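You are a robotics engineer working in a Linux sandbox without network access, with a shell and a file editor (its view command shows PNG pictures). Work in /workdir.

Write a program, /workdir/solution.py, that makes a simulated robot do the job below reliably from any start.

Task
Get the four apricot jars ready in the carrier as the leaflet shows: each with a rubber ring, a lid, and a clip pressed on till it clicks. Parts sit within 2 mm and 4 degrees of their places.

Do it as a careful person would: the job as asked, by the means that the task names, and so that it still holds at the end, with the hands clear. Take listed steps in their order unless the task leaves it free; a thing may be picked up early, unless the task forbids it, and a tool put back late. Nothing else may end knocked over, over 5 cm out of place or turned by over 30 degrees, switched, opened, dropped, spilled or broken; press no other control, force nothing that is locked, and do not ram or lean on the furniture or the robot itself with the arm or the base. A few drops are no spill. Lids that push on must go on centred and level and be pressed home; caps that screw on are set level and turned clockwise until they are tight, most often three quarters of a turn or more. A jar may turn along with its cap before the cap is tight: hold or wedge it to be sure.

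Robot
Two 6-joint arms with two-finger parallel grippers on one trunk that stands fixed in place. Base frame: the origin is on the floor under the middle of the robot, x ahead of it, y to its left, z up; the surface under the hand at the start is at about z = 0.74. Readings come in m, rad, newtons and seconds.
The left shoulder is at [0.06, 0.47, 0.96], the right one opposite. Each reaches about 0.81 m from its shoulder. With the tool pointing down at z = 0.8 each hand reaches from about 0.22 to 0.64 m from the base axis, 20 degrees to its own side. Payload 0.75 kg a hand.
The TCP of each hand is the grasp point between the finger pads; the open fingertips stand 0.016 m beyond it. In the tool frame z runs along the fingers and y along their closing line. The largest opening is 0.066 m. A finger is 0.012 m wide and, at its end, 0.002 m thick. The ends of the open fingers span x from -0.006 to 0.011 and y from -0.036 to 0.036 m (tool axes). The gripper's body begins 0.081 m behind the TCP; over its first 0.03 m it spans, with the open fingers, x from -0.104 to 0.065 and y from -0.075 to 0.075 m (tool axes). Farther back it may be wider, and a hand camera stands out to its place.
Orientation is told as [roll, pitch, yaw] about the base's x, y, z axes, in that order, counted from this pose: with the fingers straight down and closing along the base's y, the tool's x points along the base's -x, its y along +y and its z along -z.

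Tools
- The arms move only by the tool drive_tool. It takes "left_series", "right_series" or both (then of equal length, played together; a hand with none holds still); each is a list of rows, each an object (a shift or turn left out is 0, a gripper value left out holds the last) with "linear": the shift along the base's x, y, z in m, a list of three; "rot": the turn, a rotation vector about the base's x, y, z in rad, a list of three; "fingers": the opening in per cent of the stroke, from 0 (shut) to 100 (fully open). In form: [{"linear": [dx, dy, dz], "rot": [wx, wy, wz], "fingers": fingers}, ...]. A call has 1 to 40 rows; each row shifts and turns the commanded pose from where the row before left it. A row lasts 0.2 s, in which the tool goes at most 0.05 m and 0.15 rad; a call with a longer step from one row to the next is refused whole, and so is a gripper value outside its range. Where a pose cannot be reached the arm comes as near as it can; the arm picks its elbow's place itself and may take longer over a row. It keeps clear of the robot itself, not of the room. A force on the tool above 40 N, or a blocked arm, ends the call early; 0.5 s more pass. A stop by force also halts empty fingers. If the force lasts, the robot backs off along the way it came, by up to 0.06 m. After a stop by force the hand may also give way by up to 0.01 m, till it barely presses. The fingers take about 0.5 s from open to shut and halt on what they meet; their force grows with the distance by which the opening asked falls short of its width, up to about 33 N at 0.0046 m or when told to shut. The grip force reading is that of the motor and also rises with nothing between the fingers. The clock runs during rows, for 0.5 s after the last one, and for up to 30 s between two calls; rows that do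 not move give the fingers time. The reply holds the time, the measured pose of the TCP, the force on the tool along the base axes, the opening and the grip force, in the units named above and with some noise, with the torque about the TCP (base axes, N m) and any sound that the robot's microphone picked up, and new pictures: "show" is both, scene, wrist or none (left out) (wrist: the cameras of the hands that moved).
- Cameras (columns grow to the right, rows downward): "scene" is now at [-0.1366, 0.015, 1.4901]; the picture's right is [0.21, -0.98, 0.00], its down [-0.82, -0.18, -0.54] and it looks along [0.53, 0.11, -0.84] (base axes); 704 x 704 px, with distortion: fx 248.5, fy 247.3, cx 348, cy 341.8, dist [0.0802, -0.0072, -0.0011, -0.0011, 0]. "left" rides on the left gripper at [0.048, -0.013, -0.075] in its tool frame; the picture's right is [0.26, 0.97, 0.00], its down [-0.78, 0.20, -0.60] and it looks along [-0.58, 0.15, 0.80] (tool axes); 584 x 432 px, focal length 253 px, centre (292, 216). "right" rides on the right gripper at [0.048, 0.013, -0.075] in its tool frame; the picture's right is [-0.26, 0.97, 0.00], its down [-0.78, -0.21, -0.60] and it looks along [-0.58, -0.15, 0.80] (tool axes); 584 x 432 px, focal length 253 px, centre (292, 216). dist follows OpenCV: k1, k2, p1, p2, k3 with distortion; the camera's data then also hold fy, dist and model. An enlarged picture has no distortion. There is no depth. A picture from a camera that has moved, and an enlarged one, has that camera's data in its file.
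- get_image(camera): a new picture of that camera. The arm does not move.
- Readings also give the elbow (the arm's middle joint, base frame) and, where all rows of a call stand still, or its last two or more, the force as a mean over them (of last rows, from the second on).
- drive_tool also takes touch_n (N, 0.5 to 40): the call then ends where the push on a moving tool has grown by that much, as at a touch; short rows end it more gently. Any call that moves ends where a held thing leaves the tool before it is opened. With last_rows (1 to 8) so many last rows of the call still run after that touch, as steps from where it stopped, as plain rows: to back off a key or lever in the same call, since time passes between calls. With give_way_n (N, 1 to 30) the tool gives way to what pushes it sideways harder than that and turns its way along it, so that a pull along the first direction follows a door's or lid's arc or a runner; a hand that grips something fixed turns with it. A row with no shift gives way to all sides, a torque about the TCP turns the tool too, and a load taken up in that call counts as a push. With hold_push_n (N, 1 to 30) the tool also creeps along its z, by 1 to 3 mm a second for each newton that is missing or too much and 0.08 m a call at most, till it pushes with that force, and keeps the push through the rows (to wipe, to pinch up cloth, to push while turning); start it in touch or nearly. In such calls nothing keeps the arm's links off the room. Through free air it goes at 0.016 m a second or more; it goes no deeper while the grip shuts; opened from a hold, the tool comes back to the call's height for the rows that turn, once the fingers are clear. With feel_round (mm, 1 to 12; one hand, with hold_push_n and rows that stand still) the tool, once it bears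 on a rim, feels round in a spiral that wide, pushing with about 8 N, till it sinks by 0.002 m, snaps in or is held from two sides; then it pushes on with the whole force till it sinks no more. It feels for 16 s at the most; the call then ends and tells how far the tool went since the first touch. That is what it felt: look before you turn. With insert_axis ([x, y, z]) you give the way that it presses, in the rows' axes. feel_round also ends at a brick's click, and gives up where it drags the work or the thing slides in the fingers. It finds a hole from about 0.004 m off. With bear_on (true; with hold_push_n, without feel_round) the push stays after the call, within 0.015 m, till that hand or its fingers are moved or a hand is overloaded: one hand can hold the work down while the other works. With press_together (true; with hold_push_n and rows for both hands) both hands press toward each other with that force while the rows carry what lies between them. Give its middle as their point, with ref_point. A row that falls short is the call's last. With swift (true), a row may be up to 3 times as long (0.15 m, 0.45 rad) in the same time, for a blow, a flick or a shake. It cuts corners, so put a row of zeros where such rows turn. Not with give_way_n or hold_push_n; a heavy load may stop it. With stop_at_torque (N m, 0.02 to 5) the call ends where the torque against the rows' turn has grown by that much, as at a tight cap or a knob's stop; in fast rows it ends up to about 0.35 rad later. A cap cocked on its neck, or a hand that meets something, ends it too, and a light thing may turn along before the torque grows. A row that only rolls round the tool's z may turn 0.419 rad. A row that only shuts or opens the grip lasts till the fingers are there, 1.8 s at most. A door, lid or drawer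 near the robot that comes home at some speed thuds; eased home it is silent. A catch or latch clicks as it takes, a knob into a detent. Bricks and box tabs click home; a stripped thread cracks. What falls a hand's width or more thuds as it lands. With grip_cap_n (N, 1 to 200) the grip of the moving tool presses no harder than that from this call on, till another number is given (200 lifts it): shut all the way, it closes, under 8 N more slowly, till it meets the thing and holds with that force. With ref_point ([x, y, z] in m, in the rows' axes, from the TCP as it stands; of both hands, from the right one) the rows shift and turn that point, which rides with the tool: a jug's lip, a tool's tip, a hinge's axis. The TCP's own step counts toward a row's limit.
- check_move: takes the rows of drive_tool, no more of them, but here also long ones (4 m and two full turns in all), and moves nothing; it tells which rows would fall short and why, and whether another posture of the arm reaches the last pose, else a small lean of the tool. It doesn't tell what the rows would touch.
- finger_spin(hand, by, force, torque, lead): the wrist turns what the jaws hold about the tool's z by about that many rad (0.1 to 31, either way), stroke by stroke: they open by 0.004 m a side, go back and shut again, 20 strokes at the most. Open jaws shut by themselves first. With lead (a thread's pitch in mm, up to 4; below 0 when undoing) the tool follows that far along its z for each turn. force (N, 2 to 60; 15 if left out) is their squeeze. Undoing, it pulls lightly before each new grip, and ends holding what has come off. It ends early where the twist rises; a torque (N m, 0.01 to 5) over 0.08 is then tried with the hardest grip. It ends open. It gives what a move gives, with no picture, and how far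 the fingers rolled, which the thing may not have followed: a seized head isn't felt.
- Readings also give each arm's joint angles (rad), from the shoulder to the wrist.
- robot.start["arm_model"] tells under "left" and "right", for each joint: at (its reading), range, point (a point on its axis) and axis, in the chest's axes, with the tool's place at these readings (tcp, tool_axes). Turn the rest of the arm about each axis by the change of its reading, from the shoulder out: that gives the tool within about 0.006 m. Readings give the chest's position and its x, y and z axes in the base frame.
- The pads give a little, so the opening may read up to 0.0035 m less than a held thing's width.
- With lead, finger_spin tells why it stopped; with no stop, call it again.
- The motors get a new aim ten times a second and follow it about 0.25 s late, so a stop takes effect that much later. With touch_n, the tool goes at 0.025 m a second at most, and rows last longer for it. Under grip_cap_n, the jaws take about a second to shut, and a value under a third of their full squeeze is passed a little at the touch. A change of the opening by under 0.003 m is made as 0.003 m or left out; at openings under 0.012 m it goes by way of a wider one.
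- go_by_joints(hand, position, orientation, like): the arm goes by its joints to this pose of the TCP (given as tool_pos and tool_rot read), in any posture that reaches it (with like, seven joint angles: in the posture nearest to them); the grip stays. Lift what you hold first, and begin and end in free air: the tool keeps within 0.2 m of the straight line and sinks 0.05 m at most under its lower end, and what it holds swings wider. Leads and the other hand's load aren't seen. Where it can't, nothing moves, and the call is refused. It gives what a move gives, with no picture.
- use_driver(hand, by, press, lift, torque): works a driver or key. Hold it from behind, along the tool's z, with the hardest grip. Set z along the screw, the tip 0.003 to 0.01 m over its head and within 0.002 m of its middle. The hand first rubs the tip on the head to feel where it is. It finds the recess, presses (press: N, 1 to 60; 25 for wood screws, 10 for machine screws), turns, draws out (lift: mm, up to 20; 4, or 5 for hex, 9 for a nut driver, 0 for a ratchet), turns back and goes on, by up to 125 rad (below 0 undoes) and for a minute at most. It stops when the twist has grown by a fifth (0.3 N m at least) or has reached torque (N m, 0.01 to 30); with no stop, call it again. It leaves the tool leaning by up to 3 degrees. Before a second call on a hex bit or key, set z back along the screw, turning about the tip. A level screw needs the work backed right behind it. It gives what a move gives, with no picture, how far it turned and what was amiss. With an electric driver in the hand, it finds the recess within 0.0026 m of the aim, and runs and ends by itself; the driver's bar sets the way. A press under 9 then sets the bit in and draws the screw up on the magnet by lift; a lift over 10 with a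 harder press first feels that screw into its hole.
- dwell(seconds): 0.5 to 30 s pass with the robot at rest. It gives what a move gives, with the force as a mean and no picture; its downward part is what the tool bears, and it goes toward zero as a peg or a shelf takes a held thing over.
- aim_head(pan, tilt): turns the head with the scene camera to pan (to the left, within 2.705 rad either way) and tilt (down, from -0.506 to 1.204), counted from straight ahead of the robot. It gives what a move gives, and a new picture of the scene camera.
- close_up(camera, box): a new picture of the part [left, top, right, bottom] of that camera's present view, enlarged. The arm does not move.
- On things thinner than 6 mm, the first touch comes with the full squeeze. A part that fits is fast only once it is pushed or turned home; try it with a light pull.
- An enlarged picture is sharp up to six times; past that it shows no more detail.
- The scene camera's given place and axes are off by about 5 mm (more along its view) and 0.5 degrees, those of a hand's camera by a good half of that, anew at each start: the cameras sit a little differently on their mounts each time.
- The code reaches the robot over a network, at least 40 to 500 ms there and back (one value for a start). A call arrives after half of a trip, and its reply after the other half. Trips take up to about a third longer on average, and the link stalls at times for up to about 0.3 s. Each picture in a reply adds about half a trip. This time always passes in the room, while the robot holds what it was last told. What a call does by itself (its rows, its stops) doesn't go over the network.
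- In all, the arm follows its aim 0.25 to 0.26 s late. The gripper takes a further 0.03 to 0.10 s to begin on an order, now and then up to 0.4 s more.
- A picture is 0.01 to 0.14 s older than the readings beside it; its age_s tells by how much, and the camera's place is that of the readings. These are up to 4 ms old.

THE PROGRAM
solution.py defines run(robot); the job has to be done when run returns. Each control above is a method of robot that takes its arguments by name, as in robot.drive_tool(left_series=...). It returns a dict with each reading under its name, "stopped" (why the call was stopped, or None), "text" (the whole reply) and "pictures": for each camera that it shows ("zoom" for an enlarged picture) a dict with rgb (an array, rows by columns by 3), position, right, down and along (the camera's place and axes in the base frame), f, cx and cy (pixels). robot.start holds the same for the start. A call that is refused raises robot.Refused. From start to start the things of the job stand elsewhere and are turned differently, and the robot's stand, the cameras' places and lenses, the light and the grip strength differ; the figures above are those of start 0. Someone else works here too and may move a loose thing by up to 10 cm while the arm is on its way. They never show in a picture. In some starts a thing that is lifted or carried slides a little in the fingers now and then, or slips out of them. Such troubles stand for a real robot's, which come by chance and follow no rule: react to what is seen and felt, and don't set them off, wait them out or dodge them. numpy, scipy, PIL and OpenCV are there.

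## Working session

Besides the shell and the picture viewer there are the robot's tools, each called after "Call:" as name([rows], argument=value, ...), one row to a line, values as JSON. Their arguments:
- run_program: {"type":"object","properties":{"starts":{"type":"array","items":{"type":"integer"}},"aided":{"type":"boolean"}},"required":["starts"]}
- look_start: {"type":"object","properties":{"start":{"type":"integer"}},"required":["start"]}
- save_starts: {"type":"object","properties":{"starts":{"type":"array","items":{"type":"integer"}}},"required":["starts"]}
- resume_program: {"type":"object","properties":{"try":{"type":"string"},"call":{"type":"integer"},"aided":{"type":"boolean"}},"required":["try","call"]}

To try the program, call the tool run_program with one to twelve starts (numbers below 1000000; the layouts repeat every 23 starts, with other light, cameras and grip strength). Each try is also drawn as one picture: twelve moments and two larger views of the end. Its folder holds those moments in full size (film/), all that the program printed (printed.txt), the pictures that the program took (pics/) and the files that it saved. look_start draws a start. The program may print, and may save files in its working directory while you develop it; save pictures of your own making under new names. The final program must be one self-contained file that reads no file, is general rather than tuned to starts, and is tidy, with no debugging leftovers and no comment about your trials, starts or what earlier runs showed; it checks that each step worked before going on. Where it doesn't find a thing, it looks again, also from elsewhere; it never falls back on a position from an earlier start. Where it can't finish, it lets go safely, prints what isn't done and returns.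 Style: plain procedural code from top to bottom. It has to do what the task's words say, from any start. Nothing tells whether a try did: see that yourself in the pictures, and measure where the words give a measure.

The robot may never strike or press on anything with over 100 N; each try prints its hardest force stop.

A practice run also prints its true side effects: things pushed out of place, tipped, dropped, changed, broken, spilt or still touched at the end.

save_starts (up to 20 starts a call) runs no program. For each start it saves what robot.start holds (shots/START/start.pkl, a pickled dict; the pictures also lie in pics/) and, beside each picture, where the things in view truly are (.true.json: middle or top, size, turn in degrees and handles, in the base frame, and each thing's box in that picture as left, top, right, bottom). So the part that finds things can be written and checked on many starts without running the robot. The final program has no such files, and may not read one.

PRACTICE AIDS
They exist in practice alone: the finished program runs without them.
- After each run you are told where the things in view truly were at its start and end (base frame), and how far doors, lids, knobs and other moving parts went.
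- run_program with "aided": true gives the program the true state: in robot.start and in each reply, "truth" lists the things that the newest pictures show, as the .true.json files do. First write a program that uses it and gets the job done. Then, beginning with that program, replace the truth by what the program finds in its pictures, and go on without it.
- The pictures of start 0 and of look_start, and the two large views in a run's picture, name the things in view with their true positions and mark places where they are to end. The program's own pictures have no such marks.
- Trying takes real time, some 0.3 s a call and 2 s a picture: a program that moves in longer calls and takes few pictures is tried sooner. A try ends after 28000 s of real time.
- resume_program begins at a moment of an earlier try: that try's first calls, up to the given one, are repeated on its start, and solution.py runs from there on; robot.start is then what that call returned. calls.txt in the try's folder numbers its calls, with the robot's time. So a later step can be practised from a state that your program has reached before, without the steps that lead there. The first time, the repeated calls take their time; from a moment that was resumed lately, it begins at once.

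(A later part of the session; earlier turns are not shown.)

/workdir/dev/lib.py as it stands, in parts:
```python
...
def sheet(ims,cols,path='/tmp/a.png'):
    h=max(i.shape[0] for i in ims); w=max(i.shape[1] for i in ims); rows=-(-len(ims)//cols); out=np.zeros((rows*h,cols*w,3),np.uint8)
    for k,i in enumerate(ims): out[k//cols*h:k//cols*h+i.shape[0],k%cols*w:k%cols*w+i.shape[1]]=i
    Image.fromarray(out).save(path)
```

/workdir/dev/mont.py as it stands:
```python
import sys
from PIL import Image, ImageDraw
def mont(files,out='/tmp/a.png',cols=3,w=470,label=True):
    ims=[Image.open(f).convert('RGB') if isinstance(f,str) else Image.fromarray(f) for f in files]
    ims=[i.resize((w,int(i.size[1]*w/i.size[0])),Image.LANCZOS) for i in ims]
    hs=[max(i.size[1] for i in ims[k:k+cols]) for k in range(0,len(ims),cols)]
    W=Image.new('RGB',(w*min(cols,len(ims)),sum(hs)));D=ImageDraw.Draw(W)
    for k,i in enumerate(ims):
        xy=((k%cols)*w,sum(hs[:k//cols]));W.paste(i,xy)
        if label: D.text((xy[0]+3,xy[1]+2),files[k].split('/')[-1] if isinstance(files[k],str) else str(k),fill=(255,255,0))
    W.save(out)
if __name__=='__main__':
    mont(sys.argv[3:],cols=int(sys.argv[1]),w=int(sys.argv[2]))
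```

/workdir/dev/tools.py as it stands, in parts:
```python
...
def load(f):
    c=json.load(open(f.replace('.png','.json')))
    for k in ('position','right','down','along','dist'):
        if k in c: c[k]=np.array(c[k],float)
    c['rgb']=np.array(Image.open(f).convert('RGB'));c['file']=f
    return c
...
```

```bash
cd /workdir; cat src/f_calib.py; cat dev/devlog.py dev/lib.py dev/mk.sh
```

```text
# ---------------------------------------------------------------- finding the board, calibrating the arms

TABLE_GUESS = 0.74
BOARD_THICKNESS = 0.009


def plan_view(view, frame, low, high, cell):
    """A view laid flat onto the xy plane of a frame: the picture and the place of each of its cells."""
    x, y = np.meshgrid(np.arange(low[0], high[0], cell), np.arange(low[1], high[1], cell), indexing="ij")
    places = carry(frame, np.stack([x, y, 0 * x], -1))
    return sample(view["image"], project(view, places)), places


def park_joints(hand):
    side = np.sign(SHOULDER[hand][1])
    return solve_joints(hand, leaning([0.26, 0.53 * side, 1.08], 0.3 * side, 0.15))


def turn_head(s, point):
    way = point - s["scene"]["pose"][:3, 3]
    reply = command(s, "aim_head", pan=float(np.arctan2(way[1], way[0])),
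                    tilt=float(np.arctan2(-way[2], np.hypot(*way[:2]))))
    s["scene"] = new_view(reply["pictures"]["scene"], stated_pose(reply["pictures"]["scene"]))


def carrier_guess(s):
    """The middle of the dark green patch of the carrier's size that lies within the arms' reach."""
    flat, places = plan_view(s["scene"], shift(0, 0, TABLE_GUESS + 0.02), (0.25, -0.5), (0.8, 0.5), 0.004)
    red, green, blue = np.moveaxis(np.log(flat + 5), -1, 0)
    greenness = cv2.blur(np.clip(green - 0.75 * red - 0.25 * blue, 0, 0.4), (45, 45))
    return places[np.unravel_index(greenness.argmax(), greenness.shape)]


def find_board(s):
    """Finds the board, and corrects the scene camera so that the board lies level in it."""
    for aim in ([0.55, 0, TABLE_GUESS], [0.55, 0.25, TABLE_GUESS], [0.55, -0.25, TABLE_GUESS]):
        turn_head(s, np.array(aim))
        guess = carrier_guess(s)
        guess[2] = TABLE_GUESS + BOARD_THICKNESS
        view = scene_view(s, around(guess, 0.44))
        board = shift(*guess)
        for step, turn, blur in ((0.007, 3 * DEG, 3.0), (0.002, 0.7 * DEG, 1.5)):
            x, y, yaw = grid(*[np.arange(-7, 8) * size for size in (step, step, turn)])
            poses = board @ shift(x, y) @ spin(2, yaw)
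            board = poses[score_poses(view, outline_in(view, board_shape, board)[::3], poses, blur).argmax()]
        views = [view] + [scene_view(s, around(carry(board, y * Y)[0], 0.2)) for y in (-0.26, 0, 0.26)]
        spread = [0.01] * 3 + [0.02] * 3
        board = fit_pose(views[:1], board_shape, board, spread, (5, 4, 3, 2))[0]
        board, _, share, _ = fit_pose(views[1:], board_shape, board, spread, (4, 3, 2, 1.5, 1.5))
        if share > 0.4:
            s["board"] = shift(*board[:3, 3]) @ spin(2, np.arctan2(board[1, 0], board[0, 0]))
            s["scene"]["pose"] = s["board"] @ inv(board) @ s["scene"]["pose"]
            return True
    return False


def sight_board(s, view, spread, reaches):
    """The camera's true pose by the board in a hand's view, with its weights; None if unclear."""
    board, information, share, hits = fit_pose([view], board_shape, view.get("board", s["board"]), spread, reaches,
                                               s["board"])
    if share < 0.35 or hits < 80:
        return None
    covariance = 3 * np.linalg.inv(information + np.diag(1 / np.square(spread)))
    weights = np.linalg.cholesky(np.linalg.inv(covariance + np.diag([0.0002 ** 2] * 3 + [0.0005 ** 2] * 3))).T
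    return {"q": view["q"], "board": inv(view["pose"]) @ board, "weights": weights}


def search_board(s, view):
    """Turns a hand's view until the board's outline lies on the picture."""
    outline, board = outline_in(view, board_shape, s["board"])[::3], s["board"]
    for step, count, blur in ((1.0 * DEG, 7, 2.5), (0.35 * DEG, 3, 1.2)):
        steps = np.arange(-count, count + 1) * step
        a, b, c = grid(steps, steps, 2 * steps[np.abs(steps) < 4 * step])
        poses = view["pose"] @ spin(0, a) @ spin(1, b) @ spin(2, c) @ inv(view["pose"]) @ board
        board = poses[score_poses(view, outline, poses, blur).argmax()]
    view["board"] = board


def fit_errors(s, arm):
    """Fits the arm's errors to all its sightings of the board; gives each sighting's misfit."""
    q = np.array([sighting["q"] for sighting in arm["sightings"]])

    def misfits(errors):
        cameras = tool_at(arm, q, errors) @ mount(arm, errors)
        return np.concatenate([sighting["weights"] @ gap(s["board"], camera @ sighting["board"])
                               for sighting, camera in zip(arm["sightings"], cameras)])

    for width in (30, 10, 4, 2, 2):
        miss, slope = jacobian(misfits, arm["errors"])
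        sizes = np.sqrt((miss.reshape(-1, 6) ** 2).mean(1))
        weight = np.repeat(1 / (1 + (sizes / max(width, np.median(sizes))) ** 2) ** 2, 6)
        arm["errors"] = arm["errors"] - np.linalg.solve(
            slope.T @ (weight[:, None] * slope) + np.diag(ERROR_SIZES ** -2),
            slope.T @ (weight * miss) + arm["errors"] / ERROR_SIZES ** 2)
    return sizes


def calibration_postures(s, arm, count):
    """Postures, as unlike each other as may be, from which the hand's camera sees the board well."""
    side = np.sign(SHOULDER[arm["hand"]][1])
    along, swing, tilt, roll, distance = grid((0.0, 0.1, 0.2), np.arange(-75, 76, 25) * DEG, np.arange(-15, 50, 15) * DEG,
                                              np.arange(0, 360, 30) * DEG, (0.22, 0.28))
    targets = carry(s["board"], np.c_[0 * along - 0.03, side * along, 0 * along])
    tools = leaning(targets.T, bearing(arm["hand"], targets.T) + swing, tilt, roll)
    gaze = (tools @ arm["mount"])[:, :3, :3] @ unit(np.array([0, -0.35, 1]))
    tools[:, :3, 3] -= gaze * distance[:, None] + tools[:, :3, :3] @ arm["mount"][:3, 3]
    q = solve_joints(arm["hand"], tools)
    corners = carry(inv(s["board"]) @ tools, np.array([[0, 0, 0.02], [-0.11, 0, -0.1], [0.07, 0, -0.08]]))
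    q = q[(joint_room(q) > 0.05) & (gaze[:, 2] < -0.65) & (np.abs(q[:, 3]) < 1.8)
          & (corners[..., 2].min(1) > 0.145) & (corners[..., 0].max(1) < 0.06)]
    scaled, chosen = q * [3, 2, 2, 1.5, 1.5, 0.8], [np.abs(q - np.median(q, axis=0)).sum(1).argmin()]
    while len(chosen) < count:
        chosen.append(np.linalg.norm(scaled[:, None] - scaled[chosen], axis=2).min(1).argmax())
    return sorted(q[chosen], key=lambda posture: posture[5])


def calibrate(s, arm):
    """Looks at the board from many postures and fits the arm's errors to what is seen."""
    views = []
    for q in calibration_postures(s, arm, 14):
        travel(s, arm, q)
        view = hand_view(s, arm)
        search_board(s, view)
        sighting = sight_board(s, view, [0.01] * 3 + [0.1] * 3, (6, 5, 4, 3, 2, 1.5))
        arm["sightings"] += [sighting] if sighting else []
        views.append(view)
    if len(arm["sightings"]) < 5:
        return False
    for reaches in ((3, 2, 1.5), (1.5, 1.5)):
        fit_errors(s, arm)
        for view in views:
            view.update(pose=tool_at(arm, view["q"]) @ mount(arm), board=s["board"])
        arm["sightings"] = [x for x in (sight_board(s, view, [0.01] * 3 + [0.05] * 3, reaches) for view in views) if x]
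    sizes = fit_errors(s, arm)
    note("calibrated", arm["hand"], len(sizes), np.round(np.sort(sizes)[[len(sizes) // 2, -2, -1]], 1))
    return (sizes < 3).sum() >= 8


def travel(s, arm, q, **options):
    middle = (arm["q"] + q) / 2
    path = [q] if tool_at(arm, middle)[2, 3] > 0.93 else [middle - [0, 0.2, 0, 0, 0, 0], q]
    return move(s, arm, path, **options)


def begin(robot):
    s = {"robot": robot}
    for hand in HANDS:
        s[hand] = new_arm(robot.start, hand)
        s[hand]["lens"] = new_view(robot.start["pictures"][hand], np.eye(4))
    s["scene"] = new_view(robot.start["pictures"]["scene"], stated_pose(robot.start["pictures"]["scene"]))
    take_readings(s, robot.start)
    for hand in HANDS:
        set_aim(s, s[hand], resting_aim(s[hand], s[hand]["q"])[0])
        move(s, s[hand], [park_joints(hand)])
    return s


# ================================================================ development only
import pickle, time, os, sys, traceback, resource
np.set_printoptions(precision=4, suppress=True, linewidth=170)
LOG = []; VIEWS = []; DEV = {"n": 0, "t0": time.time()}
def note(*a): print("[%d]" % DEV["n"], *a, flush=True)
_command = command
def command(s, name, **kw):
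    r = _command(s, name, **kw); DEV["n"] += 1
    d = {k: v for k, v in r.items() if k != "pictures"}
    d.update(call=name, kw=kw, n=DEV["n"], aim={h: np.array(s[h].get("aim", np.zeros(6))) for h in HANDS}, q={h: s[h]["q"].copy() for h in HANDS},
             load={h: s[h]["load"] and s[h]["load"].get("kind") for h in HANDS}, npics=len(r.get("pictures") or {}), lost={h: s[h].get("lost") for h in HANDS})
    LOG.append(d)
    if r.get("truth"): s["truth"] = r["truth"]
    if r.get("stopped"): note("STOPPED", r["stopped"])
    for line in r["text"].split("\n"):
        if "reach" in line or "heard" in line: note("TEXT", line)
    return r
_new_view = new_view
def new_view(picture, pose):
    v = _new_view(picture, pose); v["call"] = DEV["n"]; VIEWS.append({k: v[k] for k in ("pose", "f", "centre", "call")}); return v
def strip(x):
    if isinstance(x, dict): return {k: strip(v) for k, v in x.items() if k not in ("robot", "image", "maps") and not isinstance(k, float)}
    if isinstance(x, list): return [strip(v) for v in x]
    return x
def snapshot(s, name=None):
    pickle.dump(strip(s), open(name or "state_%d.pkl" % DEV["n"], "wb"))
def finish():
    pickle.dump(LOG, open("log.pkl", "wb"))
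    pickle.dump(VIEWS, open("views.pkl", "wb"))
    print("calls", DEV["n"], "pictures", sum(d["npics"] for d in LOG), "real %.0f s" % (time.time() - DEV["t0"]), "cpu %.0f s" % time.process_time(), "rss %.0f MB" % (resource.getrusage(resource.RUSAGE_SELF).ru_maxrss / 1024))
def restore(robot, path):
    s = pickle.load(open(path, "rb")); s["robot"] = robot; return s
def run(robot):
    try: experiment(robot)
    except Exception: traceback.print_exc(file=sys.stdout)
    finally: finish()
def resume(robot, path):
    s = restore(robot, path); take_readings(s, robot.start); s["truth"] = robot.start.get("truth")
    for h in HANDS:
        s[h].setdefault("push", 0.0); s[h].setdefault("push_at", np.zeros(3))
        if np.shape(s[h]["trim"]) != (6,): s[h]["trim"] = np.zeros(6)
    return s
def to_world(s, p, cy): return carry(s["board"], np.array(p, float) - [0.54, cy, 0.749])[0]
def truth_of(s, name, near):
    T = s["truth"]["things"] if isinstance(s["truth"], dict) else s["truth"]
    T = [t for t in T if name in t["name"]]
    if not T: return None
    t = min(T, key=lambda t: np.linalg.norm(np.array(t["centre"])[:len(near)] - near))
    return {k: t[k] for k in ("centre", "yaw", "tilt", "foot_top_z", "size")}
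def last(arm):
    d = [d for d in LOG if "time_s" in d][-1]; h = arm["hand"]
    return "t %.0f F %s open %.1f grip %.1f" % (d["time_s"], d[h + "_wrist_force"], d[h + "_opening"] * 1000, d[h + "_finger_force"])
def err(arm, T): return np.round(gap(T, tool_now(arm)) * 1000, 1)
PAD = np.array([0.0035, 0, 0.009])
def at_pad(p, az, tilt, roll): return leaning(p, az, tilt, roll) @ shift(*-PAD)
def up(T, h): return shift(0, 0, h) @ T
import glob, pickle, json, sys, os
exec("".join(open(f).read() for f in sorted(glob.glob('/workdir/src/[a-z]_*.py'))))
np.set_printoptions(precision=4, suppress=True, linewidth=170)
def note(*a): print(*a)
from PIL import Image
sys.path.insert(0,'/workdir/dev')
from mont import mont
def loadpic(f):
    c=json.load(open(f.replace('.png','.json')))
    c['rgb']=np.array(Image.open(f).convert('RGB'))
    return c
def runviews(run):
    V=pickle.load(open(run+'/views.pkl','rb')); F=[f for f in sorted(glob.glob(run+'/pics/*.png'),key=lambda f:int(os.path.basename(f).split('_')[0])) if not os.path.basename(f).startswith('000')]
    V=V[len(V)-len(F):]
    return {int(os.path.basename(f).split('_')[0]):(f,v) for f,v in zip(F,V)}
def getview(run,n):
    f,v=runviews(run)[n]; w=new_view(loadpic(f),v['pose'])
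    for k in ('tool','q'):
        if k in v: w[k]=v[k]
    return w
def draw(view,items,scale=1,box=None,label=None,step=1):
    im=np.ascontiguousarray(view['image'].clip(0,255).astype(np.uint8))
    im[view['hidden']>0]=im[view['hidden']>0]//2+np.array([0,0,80],np.uint8)
    o=np.zeros(2)
    if box is not None:
        b=np.round(box).astype(int); pad=cv2.copyMakeBorder(im,2000,2000,2000,2000,cv2.BORDER_CONSTANT); im=np.ascontiguousarray(pad[b[1]+2000:b[3]+2000,b[0]+2000:b[2]+2000]); o=b[:2]
    im=cv2.resize(im,None,fx=scale,fy=scale,interpolation=cv2.INTER_CUBIC)
    for shape,pose in items:
        e=outline_in(view,shape,pose); at,n=trace(view,e,pose)
        idx,nn,off,_=match_edges(view,e,pose,1.5); ok=np.zeros(len(e),bool); ok[idx]=np.abs(off)<0.9
        for p,g in zip(at[::step].clip(-999,9999),ok[::step]): cv2.circle(im,tuple(np.round(((p-o)*scale-0.5)*4).astype(int)),4,(0,255,0) if g else (255,0,255),-1,cv2.LINE_AA,2)
    if label: cv2.putText(im,str(label),(3,12),0,0.4,(255,255,0),1,cv2.LINE_AA)
    return im
def sheet(ims,cols,path='/tmp/a.png'):
    h=max(i.shape[0] for i in ims); w=max(i.shape[1] for i in ims); rows=-(-len(ims)//cols); out=np.zeros((rows*h,cols*w,3),np.uint8)
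    for k,i in enumerate(ims): out[k//cols*h:k//cols*h+i.shape[0],k%cols*w:k%cols*w+i.shape[1]]=i
    Image.fromarray(out).save(path)
#!/bin/bash
cd /workdir; cat src/[a-z]_*.py dev/devlog.py "${@/#/dev/}" > solution.py; python3 -m py_compile solution.py && rm -rf __pycache__
```

```bash
cd /workdir; cat dev/x2.py dev/x3.py dev/x4.py dev/x5.py dev/x6.py dev/x7.py dev/mkdata.py; ls runs | tail -30; ls shots | head -30
```

```text
def give(hand, q):
    lever = -jacobian(lambda x: (links(hand, x)[1] @ shift(-0.04, 0, -0.11))[2, 3], q)[1]
    return np.array([0, 0.039, 0.027, 0.09, 0.06, 0]) * lever, np.array([0.0024, 0.03 * abs(lever[1]), 0.0055, 0.002, 0.003, 0.002])

def mv(s, arm, path, V, pace=1.0, **options):
    aims, before = [], arm["q"]
    for q in path:
        sg, st = give(arm["hand"], q)
        way = np.clip((q - before) / np.array([.0005, .0005, .001, .002, .002, .004]), -1, 1)
        aims.append(q - sg + arm["trim"] + way * st * V["lead"])
        before = q
    aims += [aims[-1]] * V["hold"]
    if V["centre"] is not None:
        aims.append(aims[-1] - way * st * V["lead"] * np.array(V["centre"]))
    r = drive(s, arm, aims, pace, **options)
    arm["trim"] = arm["trim"] + V["gain"] * np.clip(path[-1] - arm["q"], -0.01, 0.01)
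    return r

def experiment(robot):
    s = restore(robot, "/workdir/runs/011_start0/state_67.pkl")
    take_readings(s, robot.start)
    arm = s["left"]; arm["trim"] = np.zeros(6)
    VS = [dict(lead=1, hold=0, centre=None, gain=0.6), dict(lead=1, hold=1, centre=[0, 1, 1, 0, 0, 0], gain=0.6), dict(lead=1, hold=1, centre=[1] * 6, gain=0.6), dict(lead=0.8, hold=0, centre=None, gain=0.5)]
    res = []
    for iv, V in enumerate(VS):
      for P, tilt, daz, roll in (((-0.045, 0.045, 0.13), 25, 0, 0.3), ((0.045, 0.045, 0.13), 42, 0.2, -1), ((-0.15, 0.1, 0.1), 0, 0, 2)):
        p = carry(s["board"], np.array([P]))[0]
        az = bearing("left", p)
        T0 = leaning(p, az + daz, tilt * DEG, roll)
        arm["trim"] *= 0
        mv(s, arm, [joints_for(arm, shift(0, 0, 0.04) @ T0)], V)
        E = []
        for dz in (0.015, 0, 0, 0, 0, 0, 0, 0, -0.003, -0.006, -0.009):
            T = shift(0, 0, dz) @ T0
            mv(s, arm, [joints_for(arm, T)], V, pace=0.3)
            g = gap(T, tool_now(arm)); R = spin(2, -az)[:3, :3]
            E.append(np.r_[R @ g[:3], R @ g[3:]] * 1000)
        command(s, "dwell", seconds=2)
        g = gap(T, tool_now(arm)); E.append(np.r_[R @ g[:3], R @ g[3:]] * 1000)
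        E = np.array(E); print("V", iv, "q", np.round(arm["q"], 2), "trim", np.round(arm["trim"] * 1000, 1))
        for k in range(3): print("   ", " ".join("%5.1f" % e for e in E[:, k]))
        print("    rot", np.round(np.sqrt((E[2:, 3:] ** 2).mean(0)), 1))
PAD = np.array([0.0035, 0, 0.009])
def at_pad(p, az, tilt, roll): return leaning(p, az, tilt, roll) @ shift(*-PAD)
def up(T, h): return shift(0, 0, h) @ T
def experiment(robot):
    s = resume(robot, "/workdir/runs/011_start0/state_67.pkl"); cy = 0.025
    arm = s["left"]
    W = lambda p: to_world(s, p, cy)
    jar, goal = W([0.525, 0.225, 0.749]), W([0.495, -0.02, 0.749])
    tilt = 28 * DEG
    T = at_pad(jar + 0.06 * Z, bearing("left", jar), tilt, np.pi - 0.3 * 0); 
    T = at_pad(jar + 0.06 * Z, bearing("left", jar), tilt, 0)
    G = at_pad(goal + 0.06 * Z, bearing("left", goal), tilt, 0)
    print(joints_for(arm, T), joints_for(arm, G))
    travel(s, arm, joints_for(arm, up(T, 0.1)))
    hand_view(s, arm); hand_view(s, arm, around(jar + 0.05 * Z, 0.06))
    glide(s, arm, up(T, 0.045)); settle(s, arm, up(T, 0.045), PAD, 0.0006, 0.002); note(err(arm, up(T, 0.045)))
    hand_view(s, arm)
    glide(s, arm, T); note(err(arm, T), last(arm))
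    hand_view(s, arm)
    set_fingers(s, arm, 0); note(err(arm, T), last(arm))
    hand_view(s, arm)
    glide(s, arm, up(T, 0.07)); note(err(arm, up(T, 0.07)), last(arm), arm["trim"])
    hand_view(s, arm); note(truth_of(s, "apricot", jar))
    glide(s, arm, up(G, 0.07), pace=0.7); settle(s, arm, up(G, 0.07), PAD, 0.0006, 0.002)
    note(err(arm, up(G, 0.07)), last(arm), arm["trim"])
    hand_view(s, arm); note(truth_of(s, "apricot", goal))
    glide(s, arm, up(G, 0.04)); settle(s, arm, up(G, 0.04), PAD, 0.0006, 0.002)
    hand_view(s, arm); scene_view(s, around(goal, 0.05)); note(truth_of(s, "apricot", goal))
    for h in (0.02, 0.01, 0.006, 0.004, 0.002, 0, -0.002, -0.004):
        glide(s, arm, up(G, h), hold=False, free=h > 0.008); note(h, err(arm, up(G, h)), last(arm))
    hand_view(s, arm); note(truth_of(s, "apricot", goal))
    set_fingers(s, arm, 0.066); note(err(arm, G), last(arm))
    hand_view(s, arm)
    glide(s, arm, up(G, 0.08))
    hand_view(s, arm); hand_view(s, arm, around(goal + 0.05 * Z, 0.06)); note(truth_of(s, "apricot", goal))
    # press test on the table
    p = W([0.36, 0.1, 0.74]); T = leaning(p + 0.016 * Z, bearing("left", p), 0, 0)
    glide(s, arm, up(T, 0.2), pace=0.8, fingers=0); glide(s, arm, up(T, 0.01)); settle(s, arm, up(T, 0.01), PAD, 0.001)
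    for h in (0.004, 0.002, 0, -0.002, -0.005, -0.01, -0.02, -0.03, -0.04, -0.05, -0.06):
        r = move(s, arm, [joints_for(arm, up(T, h))], pace=0.2, hold=False, free=False)
        note(h, err(arm, T), last(arm), LOG[-1]["left_ft_torque"], np.round((arm["aim"] - arm["q"]) * 1000, 1))
        if r["stopped"]: break
    move(s, arm, [joints_for(arm, up(T, 0.0))], pace=0.3, hold=False, free=False)
    glide(s, arm, up(T, 0.2))
    travel(s, arm, park_joints("left"), fingers=0.066)
    snapshot(s)
def lowest(T, op=0.0):
    return carry(T, np.array([[-0.0015, 0, 0.0158], [0.009, 0, 0.0158]]))[:, 2].min()
def experiment(robot):
    s = resume(robot, "/workdir/runs/019_start0/state_56.pkl"); cy = 0.025
    W = lambda p: to_world(s, p, cy)
    arm = s["right"]
    ring = W([0.573, -0.215, 0.761]); R = shift(*ring) @ spin(2, bearing("right", ring))
    T = at_pad(carry(R, -0.025 * Y)[0], bearing("right", ring), 22 * DEG, 0)
    T = up(T, ring[2] - 0.0018 - lowest(T))
    print(joints_for(arm, T))
    travel(s, arm, joints_for(arm, up(T, 0.1)))
    glide(s, arm, up(T, 0.012), fingers=0.016); settle(s, arm, up(T, 0.012), PAD, 0.0005, 0.002)
    hand_view(s, arm, around(ring, 0.036))
    glide(s, arm, T); note(err(arm, T))
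    set_fingers(s, arm, 0, grip_cap_n=200); note(last(arm))
    hand_view(s, arm, around(ring, 0.036))
    hold = inv(tool_now(arm)) @ R
    glide(s, arm, up(T, 0.12)); note(last(arm))
    hand_view(s, arm, around(ring + 0.12 * Z, 0.036)); note(truth_of(s, "ring", ring + 0.12 * Z))
    jar = W([0.496, -0.021, 0.757]); az = bearing("right", jar)
    def ring_at(h, u, th): return shift(*jar + (0.098 + h) * Z) @ spin(2, az) @ shift(0, u - 0.025, 0) @ spin(0, -th) @ shift(0, 0.025, 0.002) @ inv(hold)
    G = ring_at(0.015, 0.002, 8 * DEG); print(joints_for(arm, G))
    glide(s, arm, up(G, 0.02), pace=0.7); glide(s, arm, G); settle(s, arm, G, hold[:3, 3], 0.0005)
    hand_view(s, arm, around(jar + 0.1 * Z, 0.036)); note(truth_of(s, "ring", jar + 0.1 * Z)); scene_view(s, around(jar + 0.1 * Z, 0.036))
    for h, u in ((0.006, 0.001), (0.0015, -0.0003)):
        G = ring_at(h, u, 8 * DEG); glide(s, arm, G, free=False); note(err(arm, G), last(arm))
    hand_view(s, arm, around(jar + 0.1 * Z, 0.036)); note(truth_of(s, "ring", jar + 0.1 * Z))
    set_fingers(s, arm, 0.014)
    hand_view(s, arm, around(jar + 0.1 * Z, 0.036)); note(truth_of(s, "ring", jar + 0.1 * Z))
    glide(s, arm, up(G, 0.04), fingers=0.014); set_fingers(s, arm, 0.066)
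    hand_view(s, arm, around(jar + 0.1 * Z, 0.036)); note(truth_of(s, "ring", jar + 0.1 * Z), truth_of(s, "apricot", jar))
    snapshot(s)
    # lid
    lid = W([0.497, -0.225, 0.749]); Ld = shift(*lid) @ spin(2, bearing("right", lid))
    T = at_pad(lid, bearing("right", lid), 22 * DEG, 0) ; T = T @ shift(0, 0, -0.003); T = up(T, lid[2] + 0.0025 - lowest(T))
    glide(s, arm, up(T, 0.13), pace=0.7); glide(s, arm, up(T, 0.02)); settle(s, arm, up(T, 0.02), PAD, 0.0005, 0.002)
    hand_view(s, arm, around(lid, 0.036))
    glide(s, arm, T); note(err(arm, T))
    set_fingers(s, arm, 0); note(last(arm))
    hand_view(s, arm, around(lid, 0.036))
    hold = inv(tool_now(arm)) @ Ld
    glide(s, arm, up(T, 0.13)); note(last(arm))
    hand_view(s, arm, around(lid + 0.13 * Z, 0.036)); note(truth_of(s, "lid", lid + 0.13 * Z))
    G = shift(*jar + 0.092 * Z) @ spin(2, az) @ inv(hold)
    glide(s, arm, up(G, 0.03), pace=0.7); glide(s, arm, up(G, 0.01)); settle(s, arm, up(G, 0.01), hold[:3, 3], 0.0005)
    hand_view(s, arm, around(jar + 0.1 * Z, 0.036)); note(truth_of(s, "lid", jar + 0.1 * Z))
    for h in (0.003, 0.0, -0.002):
        glide(s, arm, up(G, h), free=False); note(h, err(arm, G), last(arm))
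    set_fingers(s, arm, 0.066)
    glide(s, arm, up(G, 0.04))
    hand_view(s, arm, around(jar + 0.1 * Z, 0.036)); note(truth_of(s, "lid", jar + 0.1 * Z), truth_of(s, "apricot", jar)); scene_view(s, around(jar + 0.1 * Z, 0.036))
    travel(s, arm, park_joints("right"))
    snapshot(s)
def experiment(robot):
    s = resume(robot, "/workdir/runs/023_start0/state_58.pkl"); cy = 0.025
    W = lambda p: to_world(s, p, cy)
    arm = s["left"]
    clip = W([0.455, 0.26, 0.7735]); C = shift(*clip)
    T = at_pad(clip - 0.006 * Z, 0, 45 * DEG, 0)
    print(joints_for(arm, T))
    travel(s, arm, joints_for(arm, up(T, 0.13) @ shift(0, 0, -0.03)))
    glide(s, arm, up(T, 0.025), pace=0.6); settle(s, arm, up(T, 0.025), PAD, 0.0005, 0.002)
    hand_view(s, arm, around(clip, 0.04)); note(truth_of(s, "clip", clip))
    glide(s, arm, T); note(err(arm, T))
    set_fingers(s, arm, 0, grip_cap_n=200); note(last(arm))
    hand_view(s, arm, around(clip, 0.04)); note(truth_of(s, "clip", clip))
    hold = inv(tool_now(arm)) @ C
    glide(s, arm, up(T, 0.15)); note(last(arm))
    hand_view(s, arm, around(clip + 0.15 * Z, 0.04)); note(truth_of(s, "clip", clip + 0.15 * Z))
    top = W([0.496, -0.021, 0.860])
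    G = shift(*top) @ inv(hold); print(joints_for(arm, G))
    glide(s, arm, up(G, 0.06), pace=0.7); glide(s, arm, up(G, 0.03)); settle(s, arm, up(G, 0.03), hold[:3, 3], 0.0005)
    hand_view(s, arm, around(top, 0.05)); note(truth_of(s, "clip", top), truth_of(s, "lid", top)); scene_view(s, around(top, 0.036))
    s["G"] = G; s["hold"] = hold; s["top"] = top
    snapshot(s)
    for h in (0.02, 0.015, 0.011, 0.008, 0.005, 0.002, 0, -0.003, -0.006, -0.010, -0.014):
        r = glide(s, arm, up(G, h), free=False); note(h, err(arm, G), last(arm))
        if h in (0.008, 0.002, -0.006, -0.014) or "click" in r["text"]:
            scene_view(s, around(top, 0.036)); note(truth_of(s, "clip", top), truth_of(s, "lid", top))
        if "click" in r["text"] or r["stopped"]: print(r["text"]); break
    hand_view(s, arm, around(top, 0.05))
    glide(s, arm, up(G, 0.0), free=False)
    set_fingers(s, arm, 0.066)
    glide(s, arm, up(G, 0.05))
    hand_view(s, arm, around(top, 0.05)); note(truth_of(s, "clip", top), truth_of(s, "lid", top), truth_of(s, "apricot", top)); scene_view(s, around(top, 0.036))
    snapshot(s)
def experiment(robot):
    s = resume(robot, "/workdir/runs/024_start0/state_22.pkl"); cy = 0.025
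    arm = s["left"]; G, hold, top = s["G"], s["hold"], s["top"]
    glide(s, arm, up(G, 0.010)); glide(s, arm, up(G, 0.002), free=False); note(err(arm, G), last(arm))
    arm["push_at"] = hold[:3, 3]
    q = joints_for(arm, up(G, 0.001))
    for F in (3, 6, 10, 14, 18, 22, 26, 30, 34):
        arm["push"] = F
        r = drive(s, arm, [resting_aim(arm, q)[0]] * 2, 0.2); note(F, err(arm, G), last(arm))
        if "click" in r["text"] or r["stopped"]: print(r["text"]); break
    scene_view(s, around(top, 0.036)); note(truth_of(s, "clip", top), truth_of(s, "lid", top))
    hand_view(s, arm, around(top, 0.05))
    arm["push"] = 0
    r = drive(s, arm, [resting_aim(arm, q)[0]] * 2, 0.2); note(err(arm, G), last(arm))
    set_fingers(s, arm, 0.066)
    glide(s, arm, up(G, 0.05))
    hand_view(s, arm, around(top, 0.05)); note(truth_of(s, "clip", top), truth_of(s, "lid", top), truth_of(s, "apricot", top))
    snapshot(s)
def experiment(robot):
    s = begin(robot)
    if not find_board(s): note("no board"); return
    corners = carry(s["board"], np.array([[x, y, z] for x, z in ((-0.29, 0), (0.30, 0.06)) for y in (-0.52, 0.60)]))
    px = project(s["scene"], corners); low, high = px.min(0), px.max(0)
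    side = 704 / 6; counts = np.ceil((high - low) / (side - 4)).astype(int)
    for v in np.linspace(low[1], high[1] - side, counts[1]):
        for u in np.linspace(low[0], high[0] - side, counts[0]):
            new_view(command(s, "close_up", camera="scene", box=[u, v, u + side, v + side])["pictures"]["zoom"], s["scene"]["pose"])
    snapshot(s)
exec(open('/workdir/dev/lib.py').read())
os.makedirs('/workdir/dev/data',exist_ok=True)
for k in range(23):
    d=[x for x in (f'runs/027_start{k}',f'runs/026_start{k}',f'runs/011_start{k}') if glob.glob(x+'/pics/*zoom.png')][0]
    Zs=[loadpic(f) for f in sorted(glob.glob(d+'/pics/*zoom.png'))]
    sc=loadpic(sorted(glob.glob(d+'/pics/*scene.png'))[1])
    it=iter(Zs)
    s={'scene':new_view(sc,stated_pose(sc))}
    turn_head=lambda s,p:None
    scene_view=lambda s,p:new_view(next(it),s['scene']['pose'])
    assert find_board(s)
    tiles=list(it) or Zs[1:]
    f=1290.
    corners=np.array([(np.array([[0,0],p['rgb'].shape[1::-1]])-[p['cx'],p['cy']])*f/p['f'] for p in tiles])
    low,high=corners[:,0].min(0)+[0,4],corners[:,1].max(0)-[0,4]
    canvas=np.zeros((*(high-low)[::-1].astype(int),3),np.uint8)
    for p,(first,_) in zip(tiles,corners):
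        kk=f/p['f']; img=cv2.GaussianBlur(p['rgb'],(0,0),max(0.01,0.4*np.sqrt(max(0,1/kk**2-1))))
        cv2.warpAffine(img,np.c_[kk*np.eye(2),first-low+(kk-1)/2],canvas.shape[1::-1],canvas,cv2.INTER_LINEAR,cv2.BORDER_TRANSPARENT)
    T=json.load(open(f'shots/{k}/pics/000_scene.true.json'))['things']
    cy=[t for t in T if 'carrier' in t['name']][0]['centre'][1]
    pickle.dump(dict(pic=dict(rgb=canvas,f=f,cx=-low[0],cy=-low[1]),pose=s['scene']['pose'],board=s['board'],truth=T,cy=cy,scene=sc,wide=Zs[0]),open(f'dev/data/s{k}.pkl','wb'))
    print(k,canvas.shape[:2],np.round((s['board'][:3,3]-[0.54,cy,0.749])*1000,1),end=' | ')
020_start0
021_start0
022_start0
023_start0
024_start0
025_start0
026_start0
026_start1
026_start10
026_start11
026_start2
026_start3
026_start4
026_start5
026_start6
026_start7
026_start8
026_start9
027_start1
027_start12
027_start13
027_start14
027_start15
027_start16
027_start17
027_start18
027_start20
027_start21
027_start22
027_start5
0
1
10
11
12
13
14
15
16
17
18
19
2
20
21
22
23
24
25
3
4
5
6
7
8
9
```

View /workdir/start0/pics/000_scene.png

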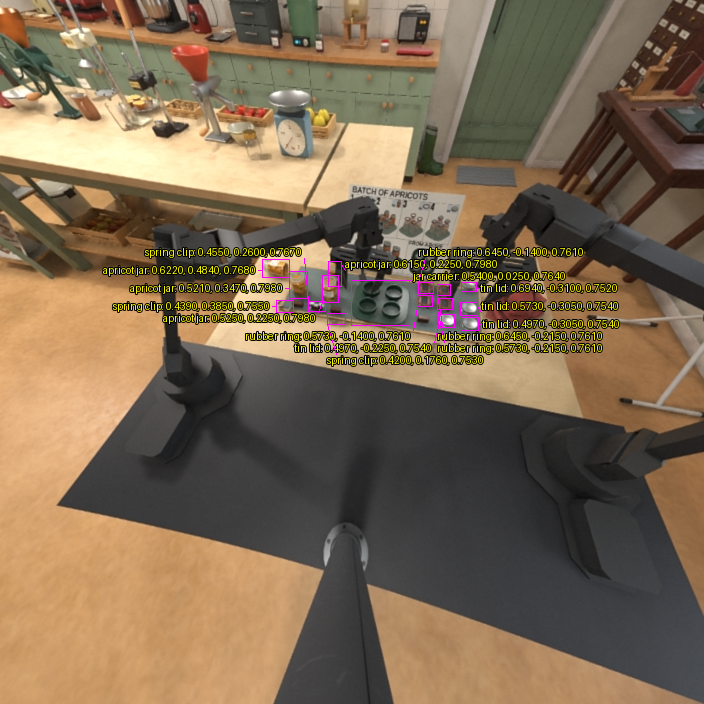

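```bash
cd /workdir; cat > /tmp/v.py <<'E'
exec(open('/workdir/dev/lib.py').read())
ims=[]
for k in map(int,sys.argv[1:]):
    d=pickle.load(open(f'/workdir/dev/data/s{k}.pkl','rb'))
    im=d['pic']['rgb']; im=cv2.resize(im,None,fx=0.55,fy=0.55,interpolation=cv2.INTER_AREA); cv2.putText(im,str(k),(3,16),0,0.6,(255,0,0),2); ims.append(im)
sheet(ims,2)
E
python3 /tmp/v.py 0 1 2 3 4 5 6 7
python3 - <<'E'
import pickle,numpy as np
for k in range(23):
    d=pickle.load(open(f'/workdir/dev/data/s{k}.pkl','rb')); cy=d['cy']
    out=[]
    for t in d['truth']:
        n=t['name']
        if 'clip' in n or 'apricot' in n:
            c=np.array(t['centre'])-[0.54,cy,0.749]
            if 'apricot' in n and t['tilt']<3: out.append('J(%d,%d)'%(c[0]*1000,c[1]*1000))
            else: out.append('%s(%d,%d,%d y%d t%d)'%('C' if 'clip' in n else 'JL',*(c*1000),t['yaw'],t['tilt']))
    print(k,cy,' '.join(sorted(out)))
E
```

```text
0 0.025 C(-101,360,6 y-113 t90) C(-120,151,4 y-91 t123) C(-85,235,18 y-90 t0) J(-15,200) J(-19,321) J(74,200) JL(81,458,19 y-4 t90)
1 -0.025 C(-136,335,-3 y-84 t90) C(-85,160,18 y-90 t0) C(-85,310,18 y-90 t0) J(-18,310) J(112,378) J(6,216) JL(226,272,19 y-98 t90)
2 0.075 C(-143,310,3 y-18 t101) C(-85,235,18 y-90 t0) C(58,212,6 y13 t90) J(-15,290) J(74,290) JL(231,268,19 y-96 t90) JL(64,463,19 y1 t90)
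3 0.025 C(-114,350,6 y25 t90) C(-138,285,2 y-23 t94) C(-85,160,18 y-90 t0) J(-15,200) J(103,333) J(73,246) JL(-27,453,19 y3 t90)
4 -0.025 C(-109,348,6 y28 t90) C(-186,246,-3 y-89 t90) C(-85,160,18 y-90 t0) J(-15,199) J(-20,326) J(74,231) JL(222,326,19 y90 t90)
5 0.025 C(-235,191,-3 y-168 t90) C(-66,320,6 y99 t90) C(-86,209,6 y32 t90) J(-15,200) J(136,276) J(19,294) JL(98,460,20 y177 t90)
6 0.025 C(-53,363,6 y-72 t90) C(-85,160,18 y-90 t0) C(-85,235,18 y-90 t0) J(-15,200) J(117,334) J(13,322) J(71,211)
7 0.025 C(-119,365,4 y-66 t104) C(-76,266,6 y173 t90) C(-85,160,18 y-90 t0) J(-15,200) J(72,367) J(74,200) JL(-17,454,19 y2 t90)
8 0.025 C(-133,210,4 y42 t90) C(-145,292,6 y-119 t180) C(12,392,3 y11 t74) J(-10,289) J(-15,200) J(99,200) JL(115,451,20 y-5 t90)
9 0.125 C(-132,196,3 y-29 t95) C(-139,373,-3 y-92 t90) C(-74,274,6 y-173 t90) J(-15,200) J(-8,376) J(141,349) J(74,200)
10 0.025 C(-142,333,-3 y-89 t90) C(-55,372,6 y167 t90) C(-85,160,18 y-90 t0) J(-15,200) J(-15,290) J(62,288) JL(222,311,19 y-90 t90)
11 0.025 C(-123,368,4 y-14 t93) C(-17,212,6 y111 t90) C(-85,310,18 y-90 t0) J(-15,290) J(113,376) JL(230,286,19 y-88 t90) JL(29,465,19 y-3 t90)
12 0.075 C(-140,267,2 y-67 t109) C(-48,366,6 y35 t90) C(13,384,5 y-86 t89) J(-15,200) J(-15,290) J(126,268) J(79,356)
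13 0.025 C(-136,322,-3 y-98 t90) C(-65,347,6 y-19 t90) C(-85,160,18 y-90 t0) J(-15,290) J(25,365) J(59,202) JL(228,254,20 y-83 t90)
14 -0.025 C(-126,326,3 y-87 t114) C(-57,363,6 y-147 t90) C(-85,160,18 y-90 t0) J(-15,199) J(-15,290) J(66,273) J(73,369)
15 -0.025 C(-119,385,5 y129 t100) C(-228,145,-3 y-122 t90) C(0,253,6 y-172 t90) J(-15,199) J(31,371) J(74,199) J(88,281)
16 -0.025 C(-107,299,6 y-60 t90) C(-164,304,-3 y-83 t90) C(-83,185,6 y140 t90) J(-15,199) J(-16,303) J(124,294) JL(-21,465,20 y-7 t90)
17 0.025 C(-130,374,3 y70 t78) C(-139,289,6 y-101 t180) C(-44,201,6 y-165 t90) J(41,209) J(72,290) JL(-34,461,19 y177 t90) JL(230,316,19 y-85 t90)
18 -0.025 C(-126,359,4 y45 t82) C(-69,243,6 y93 t90) C(-85,160,18 y-90 t0) J(-8,231) J(54,369) J(74,290) J(79,209)
19 0.125 C(-114,195,6 y74 t90) C(-125,350,4 y-157 t95) C(-133,252,11 y17 t166) J(-28,206) J(74,200) JL(225,295,19 y83 t90) JL(58,460,20 y173 t90)
20 -0.075 C(-141,296,-3 y-89 t90) C(-49,287,6 y42 t90) C(-90,141,6 y-54 t90) J(-15,200) J(-26,370) J(63,344) J(74,200)
21 -0.075 C(-132,277,-3 y-86 t90) C(-85,310,18 y-90 t0) C(45,259,6 y-105 t90) J(-15,290) J(-31,205) J(112,278) JL(-36,453,20 y5 t90)
22 0.075 C(-127,187,3 y107 t76) C(-143,279,-3 y-113 t90) C(-32,218,6 y71 t90) J(-29,325) J(44,205) J(74,290) JL(86,455,20 y6 t90)
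```

View /tmp/a.png

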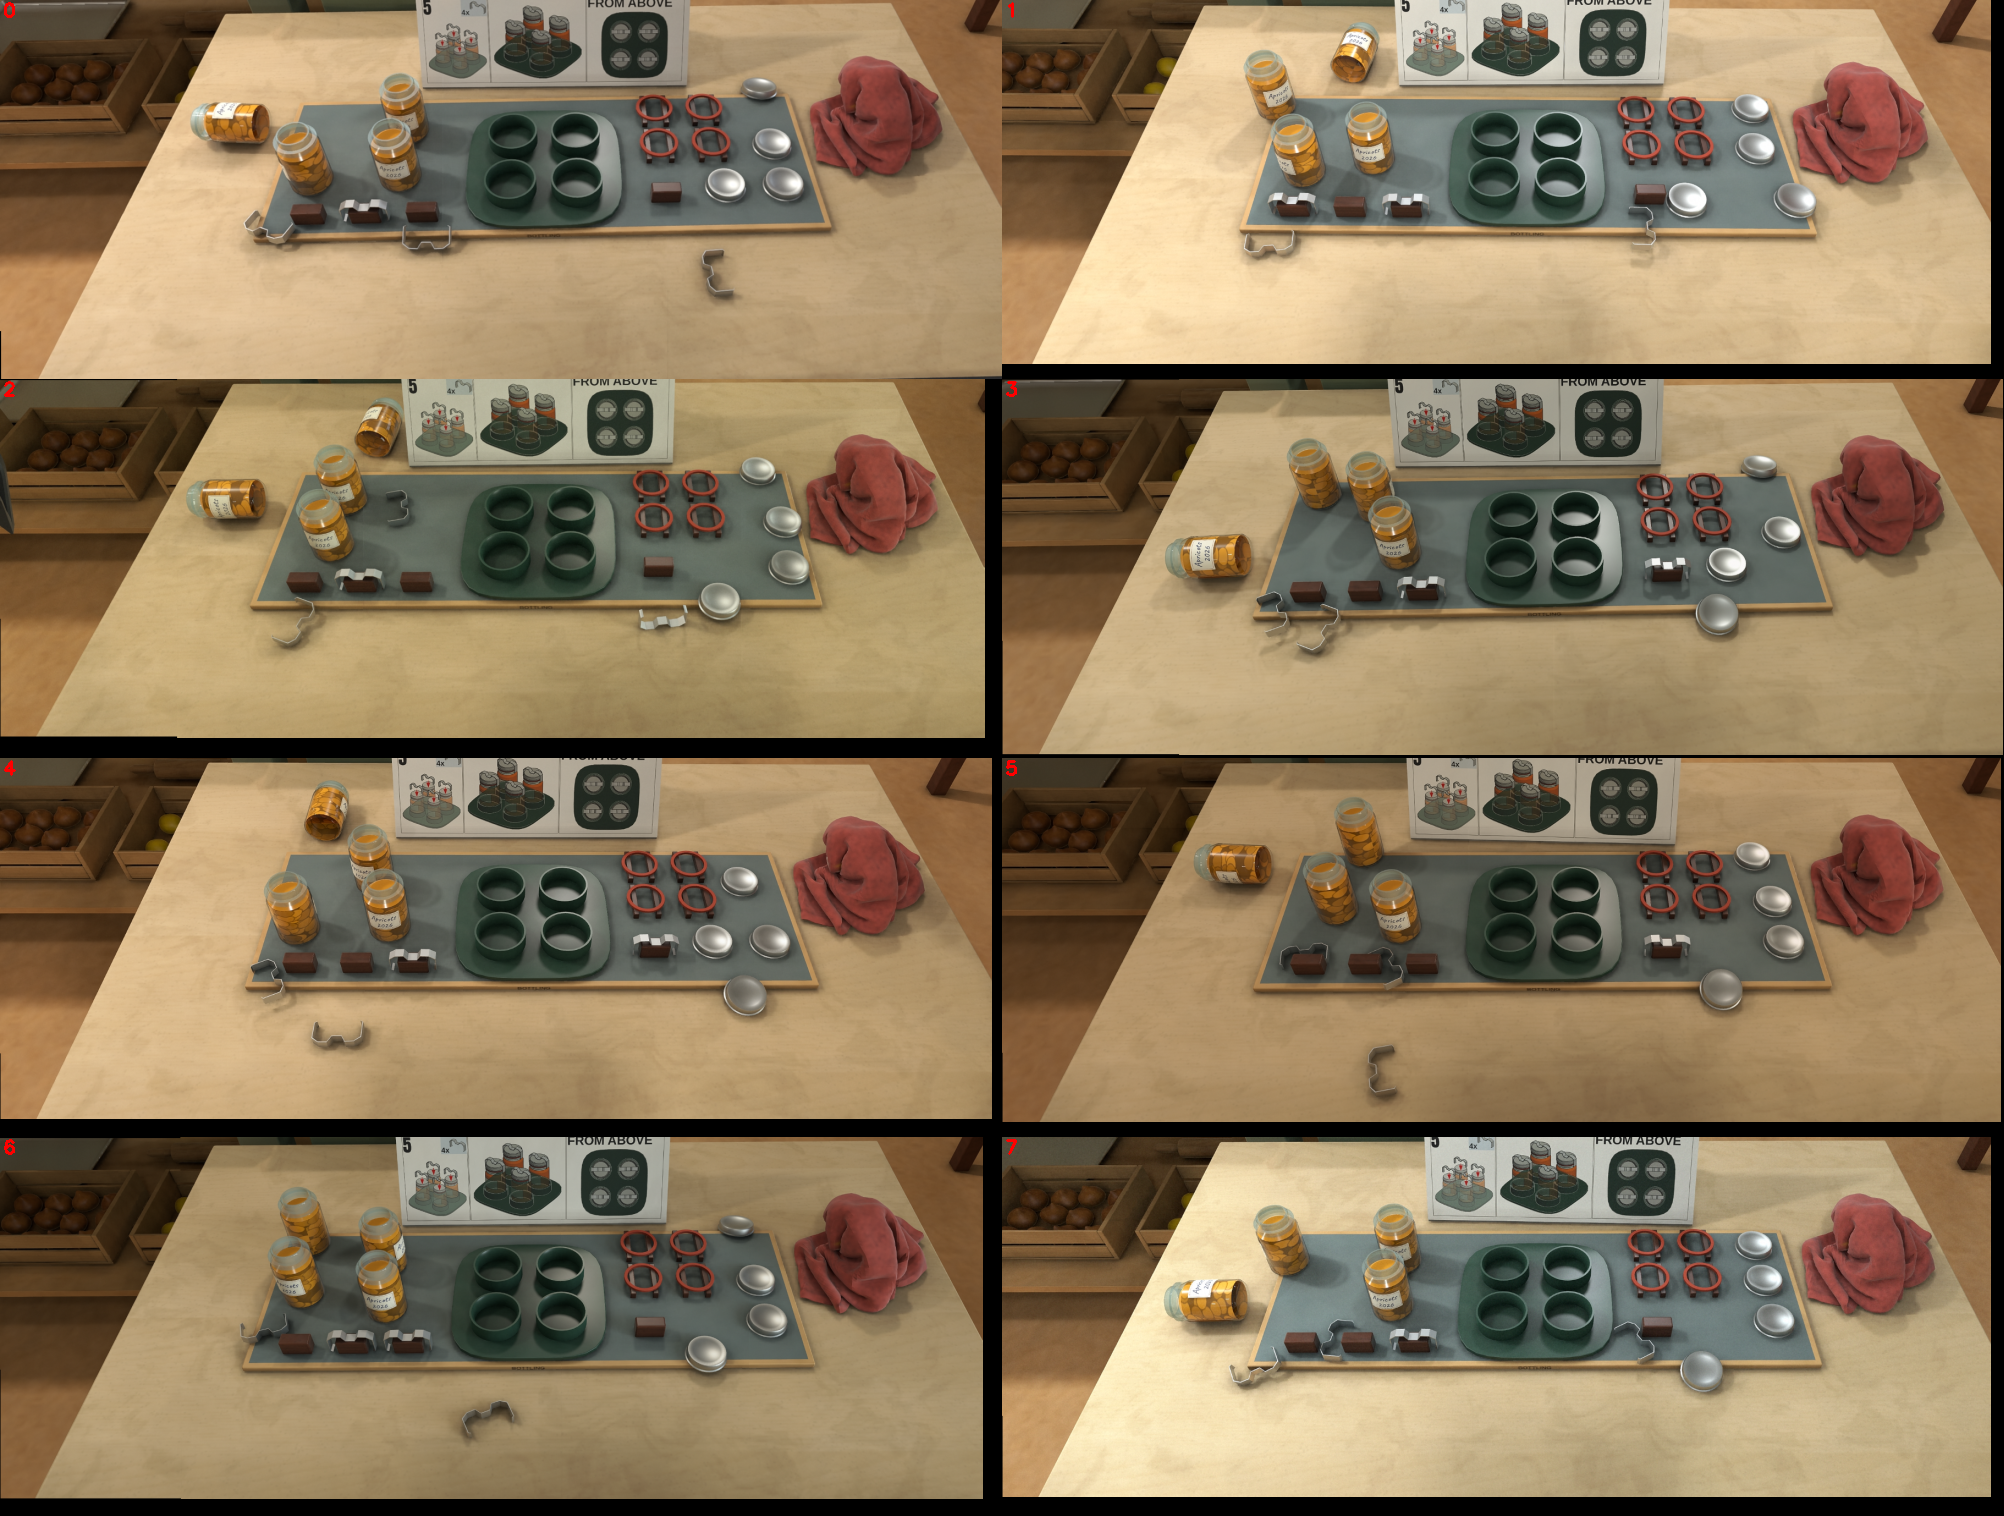

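```bash
cd /workdir; python3 - <<'E'
import pickle,numpy as np,cv2,scipy
print(np.__version__,cv2.__version__,scipy.__version__)
d=pickle.load(open(f'/workdir/dev/data/s0.pkl','rb'))
for t in d['truth']:
    print(t['name'],t['centre'],t['size'],t.get('foot_top_z'))
print(d['board'],d['pose'])
E
```

```text
2.3.5 4.12.0 1.16.1
jar carrier [0.54, 0.025, 0.764] [0.216, 0.216, 0.03] [0.749, 0.779]
apricot jar [0.615, 0.225, 0.798] [0.058, 0.058, 0.098] [0.749, 0.847]
rubber ring [0.645, -0.14, 0.761] [0.055, 0.055, 0.004] [0.759, 0.763]
tin lid [0.694, -0.31, 0.752] [0.054, 0.054, 0.011] [0.738, 0.767]
apricot jar [0.622, 0.484, 0.768] [0.058, 0.058, 0.098] [0.734, 0.803]
rubber ring [0.645, -0.215, 0.761] [0.055, 0.055, 0.004] [0.759, 0.763]
tin lid [0.573, -0.305, 0.754] [0.054, 0.054, 0.011] [0.749, 0.76]
apricot jar [0.525, 0.225, 0.798] [0.058, 0.058, 0.098] [0.749, 0.847]
rubber ring [0.573, -0.14, 0.761] [0.055, 0.055, 0.004] [0.759, 0.763]
tin lid [0.497, -0.305, 0.754] [0.054, 0.054, 0.011] [0.749, 0.76]
apricot jar [0.521, 0.347, 0.798] [0.058, 0.058, 0.098] [0.749, 0.847]
rubber ring [0.573, -0.215, 0.761] [0.055, 0.055, 0.004] [0.759, 0.763]
tin lid [0.497, -0.225, 0.754] [0.054, 0.054, 0.011] [0.749, 0.76]
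spring clip [0.42, 0.176, 0.753] [0.062, 0.012, 0.03] [0.74, 0.766]
spring clip [0.455, 0.26, 0.767] [0.062, 0.012, 0.03] [0.752, 0.782]
spring clip [0.439, 0.385, 0.755] [0.062, 0.012, 0.03] [0.749, 0.761]
[[ 9.99999891e-01  4.65881046e-04  0.00000000e+00  5.42623817e-01]
 [-4.65881046e-04  9.99999891e-01  0.00000000e+00  2.82404241e-02]
 [ 0.00000000e+00  0.00000000e+00  1.00000000e+00  7.49685637e-01]
 [ 0.00000000e+00  0.00000000e+00  0.00000000e+00  1.00000000e+00]] [[-0.02349856 -0.74004275  0.6721492  -0.12134451]
 [-0.99971883  0.01953039 -0.01344734 -0.00450297]
 [-0.00317573 -0.6722762  -0.74029361  1.5063845 ]
 [ 0.          0.          0.          1.        ]]
```

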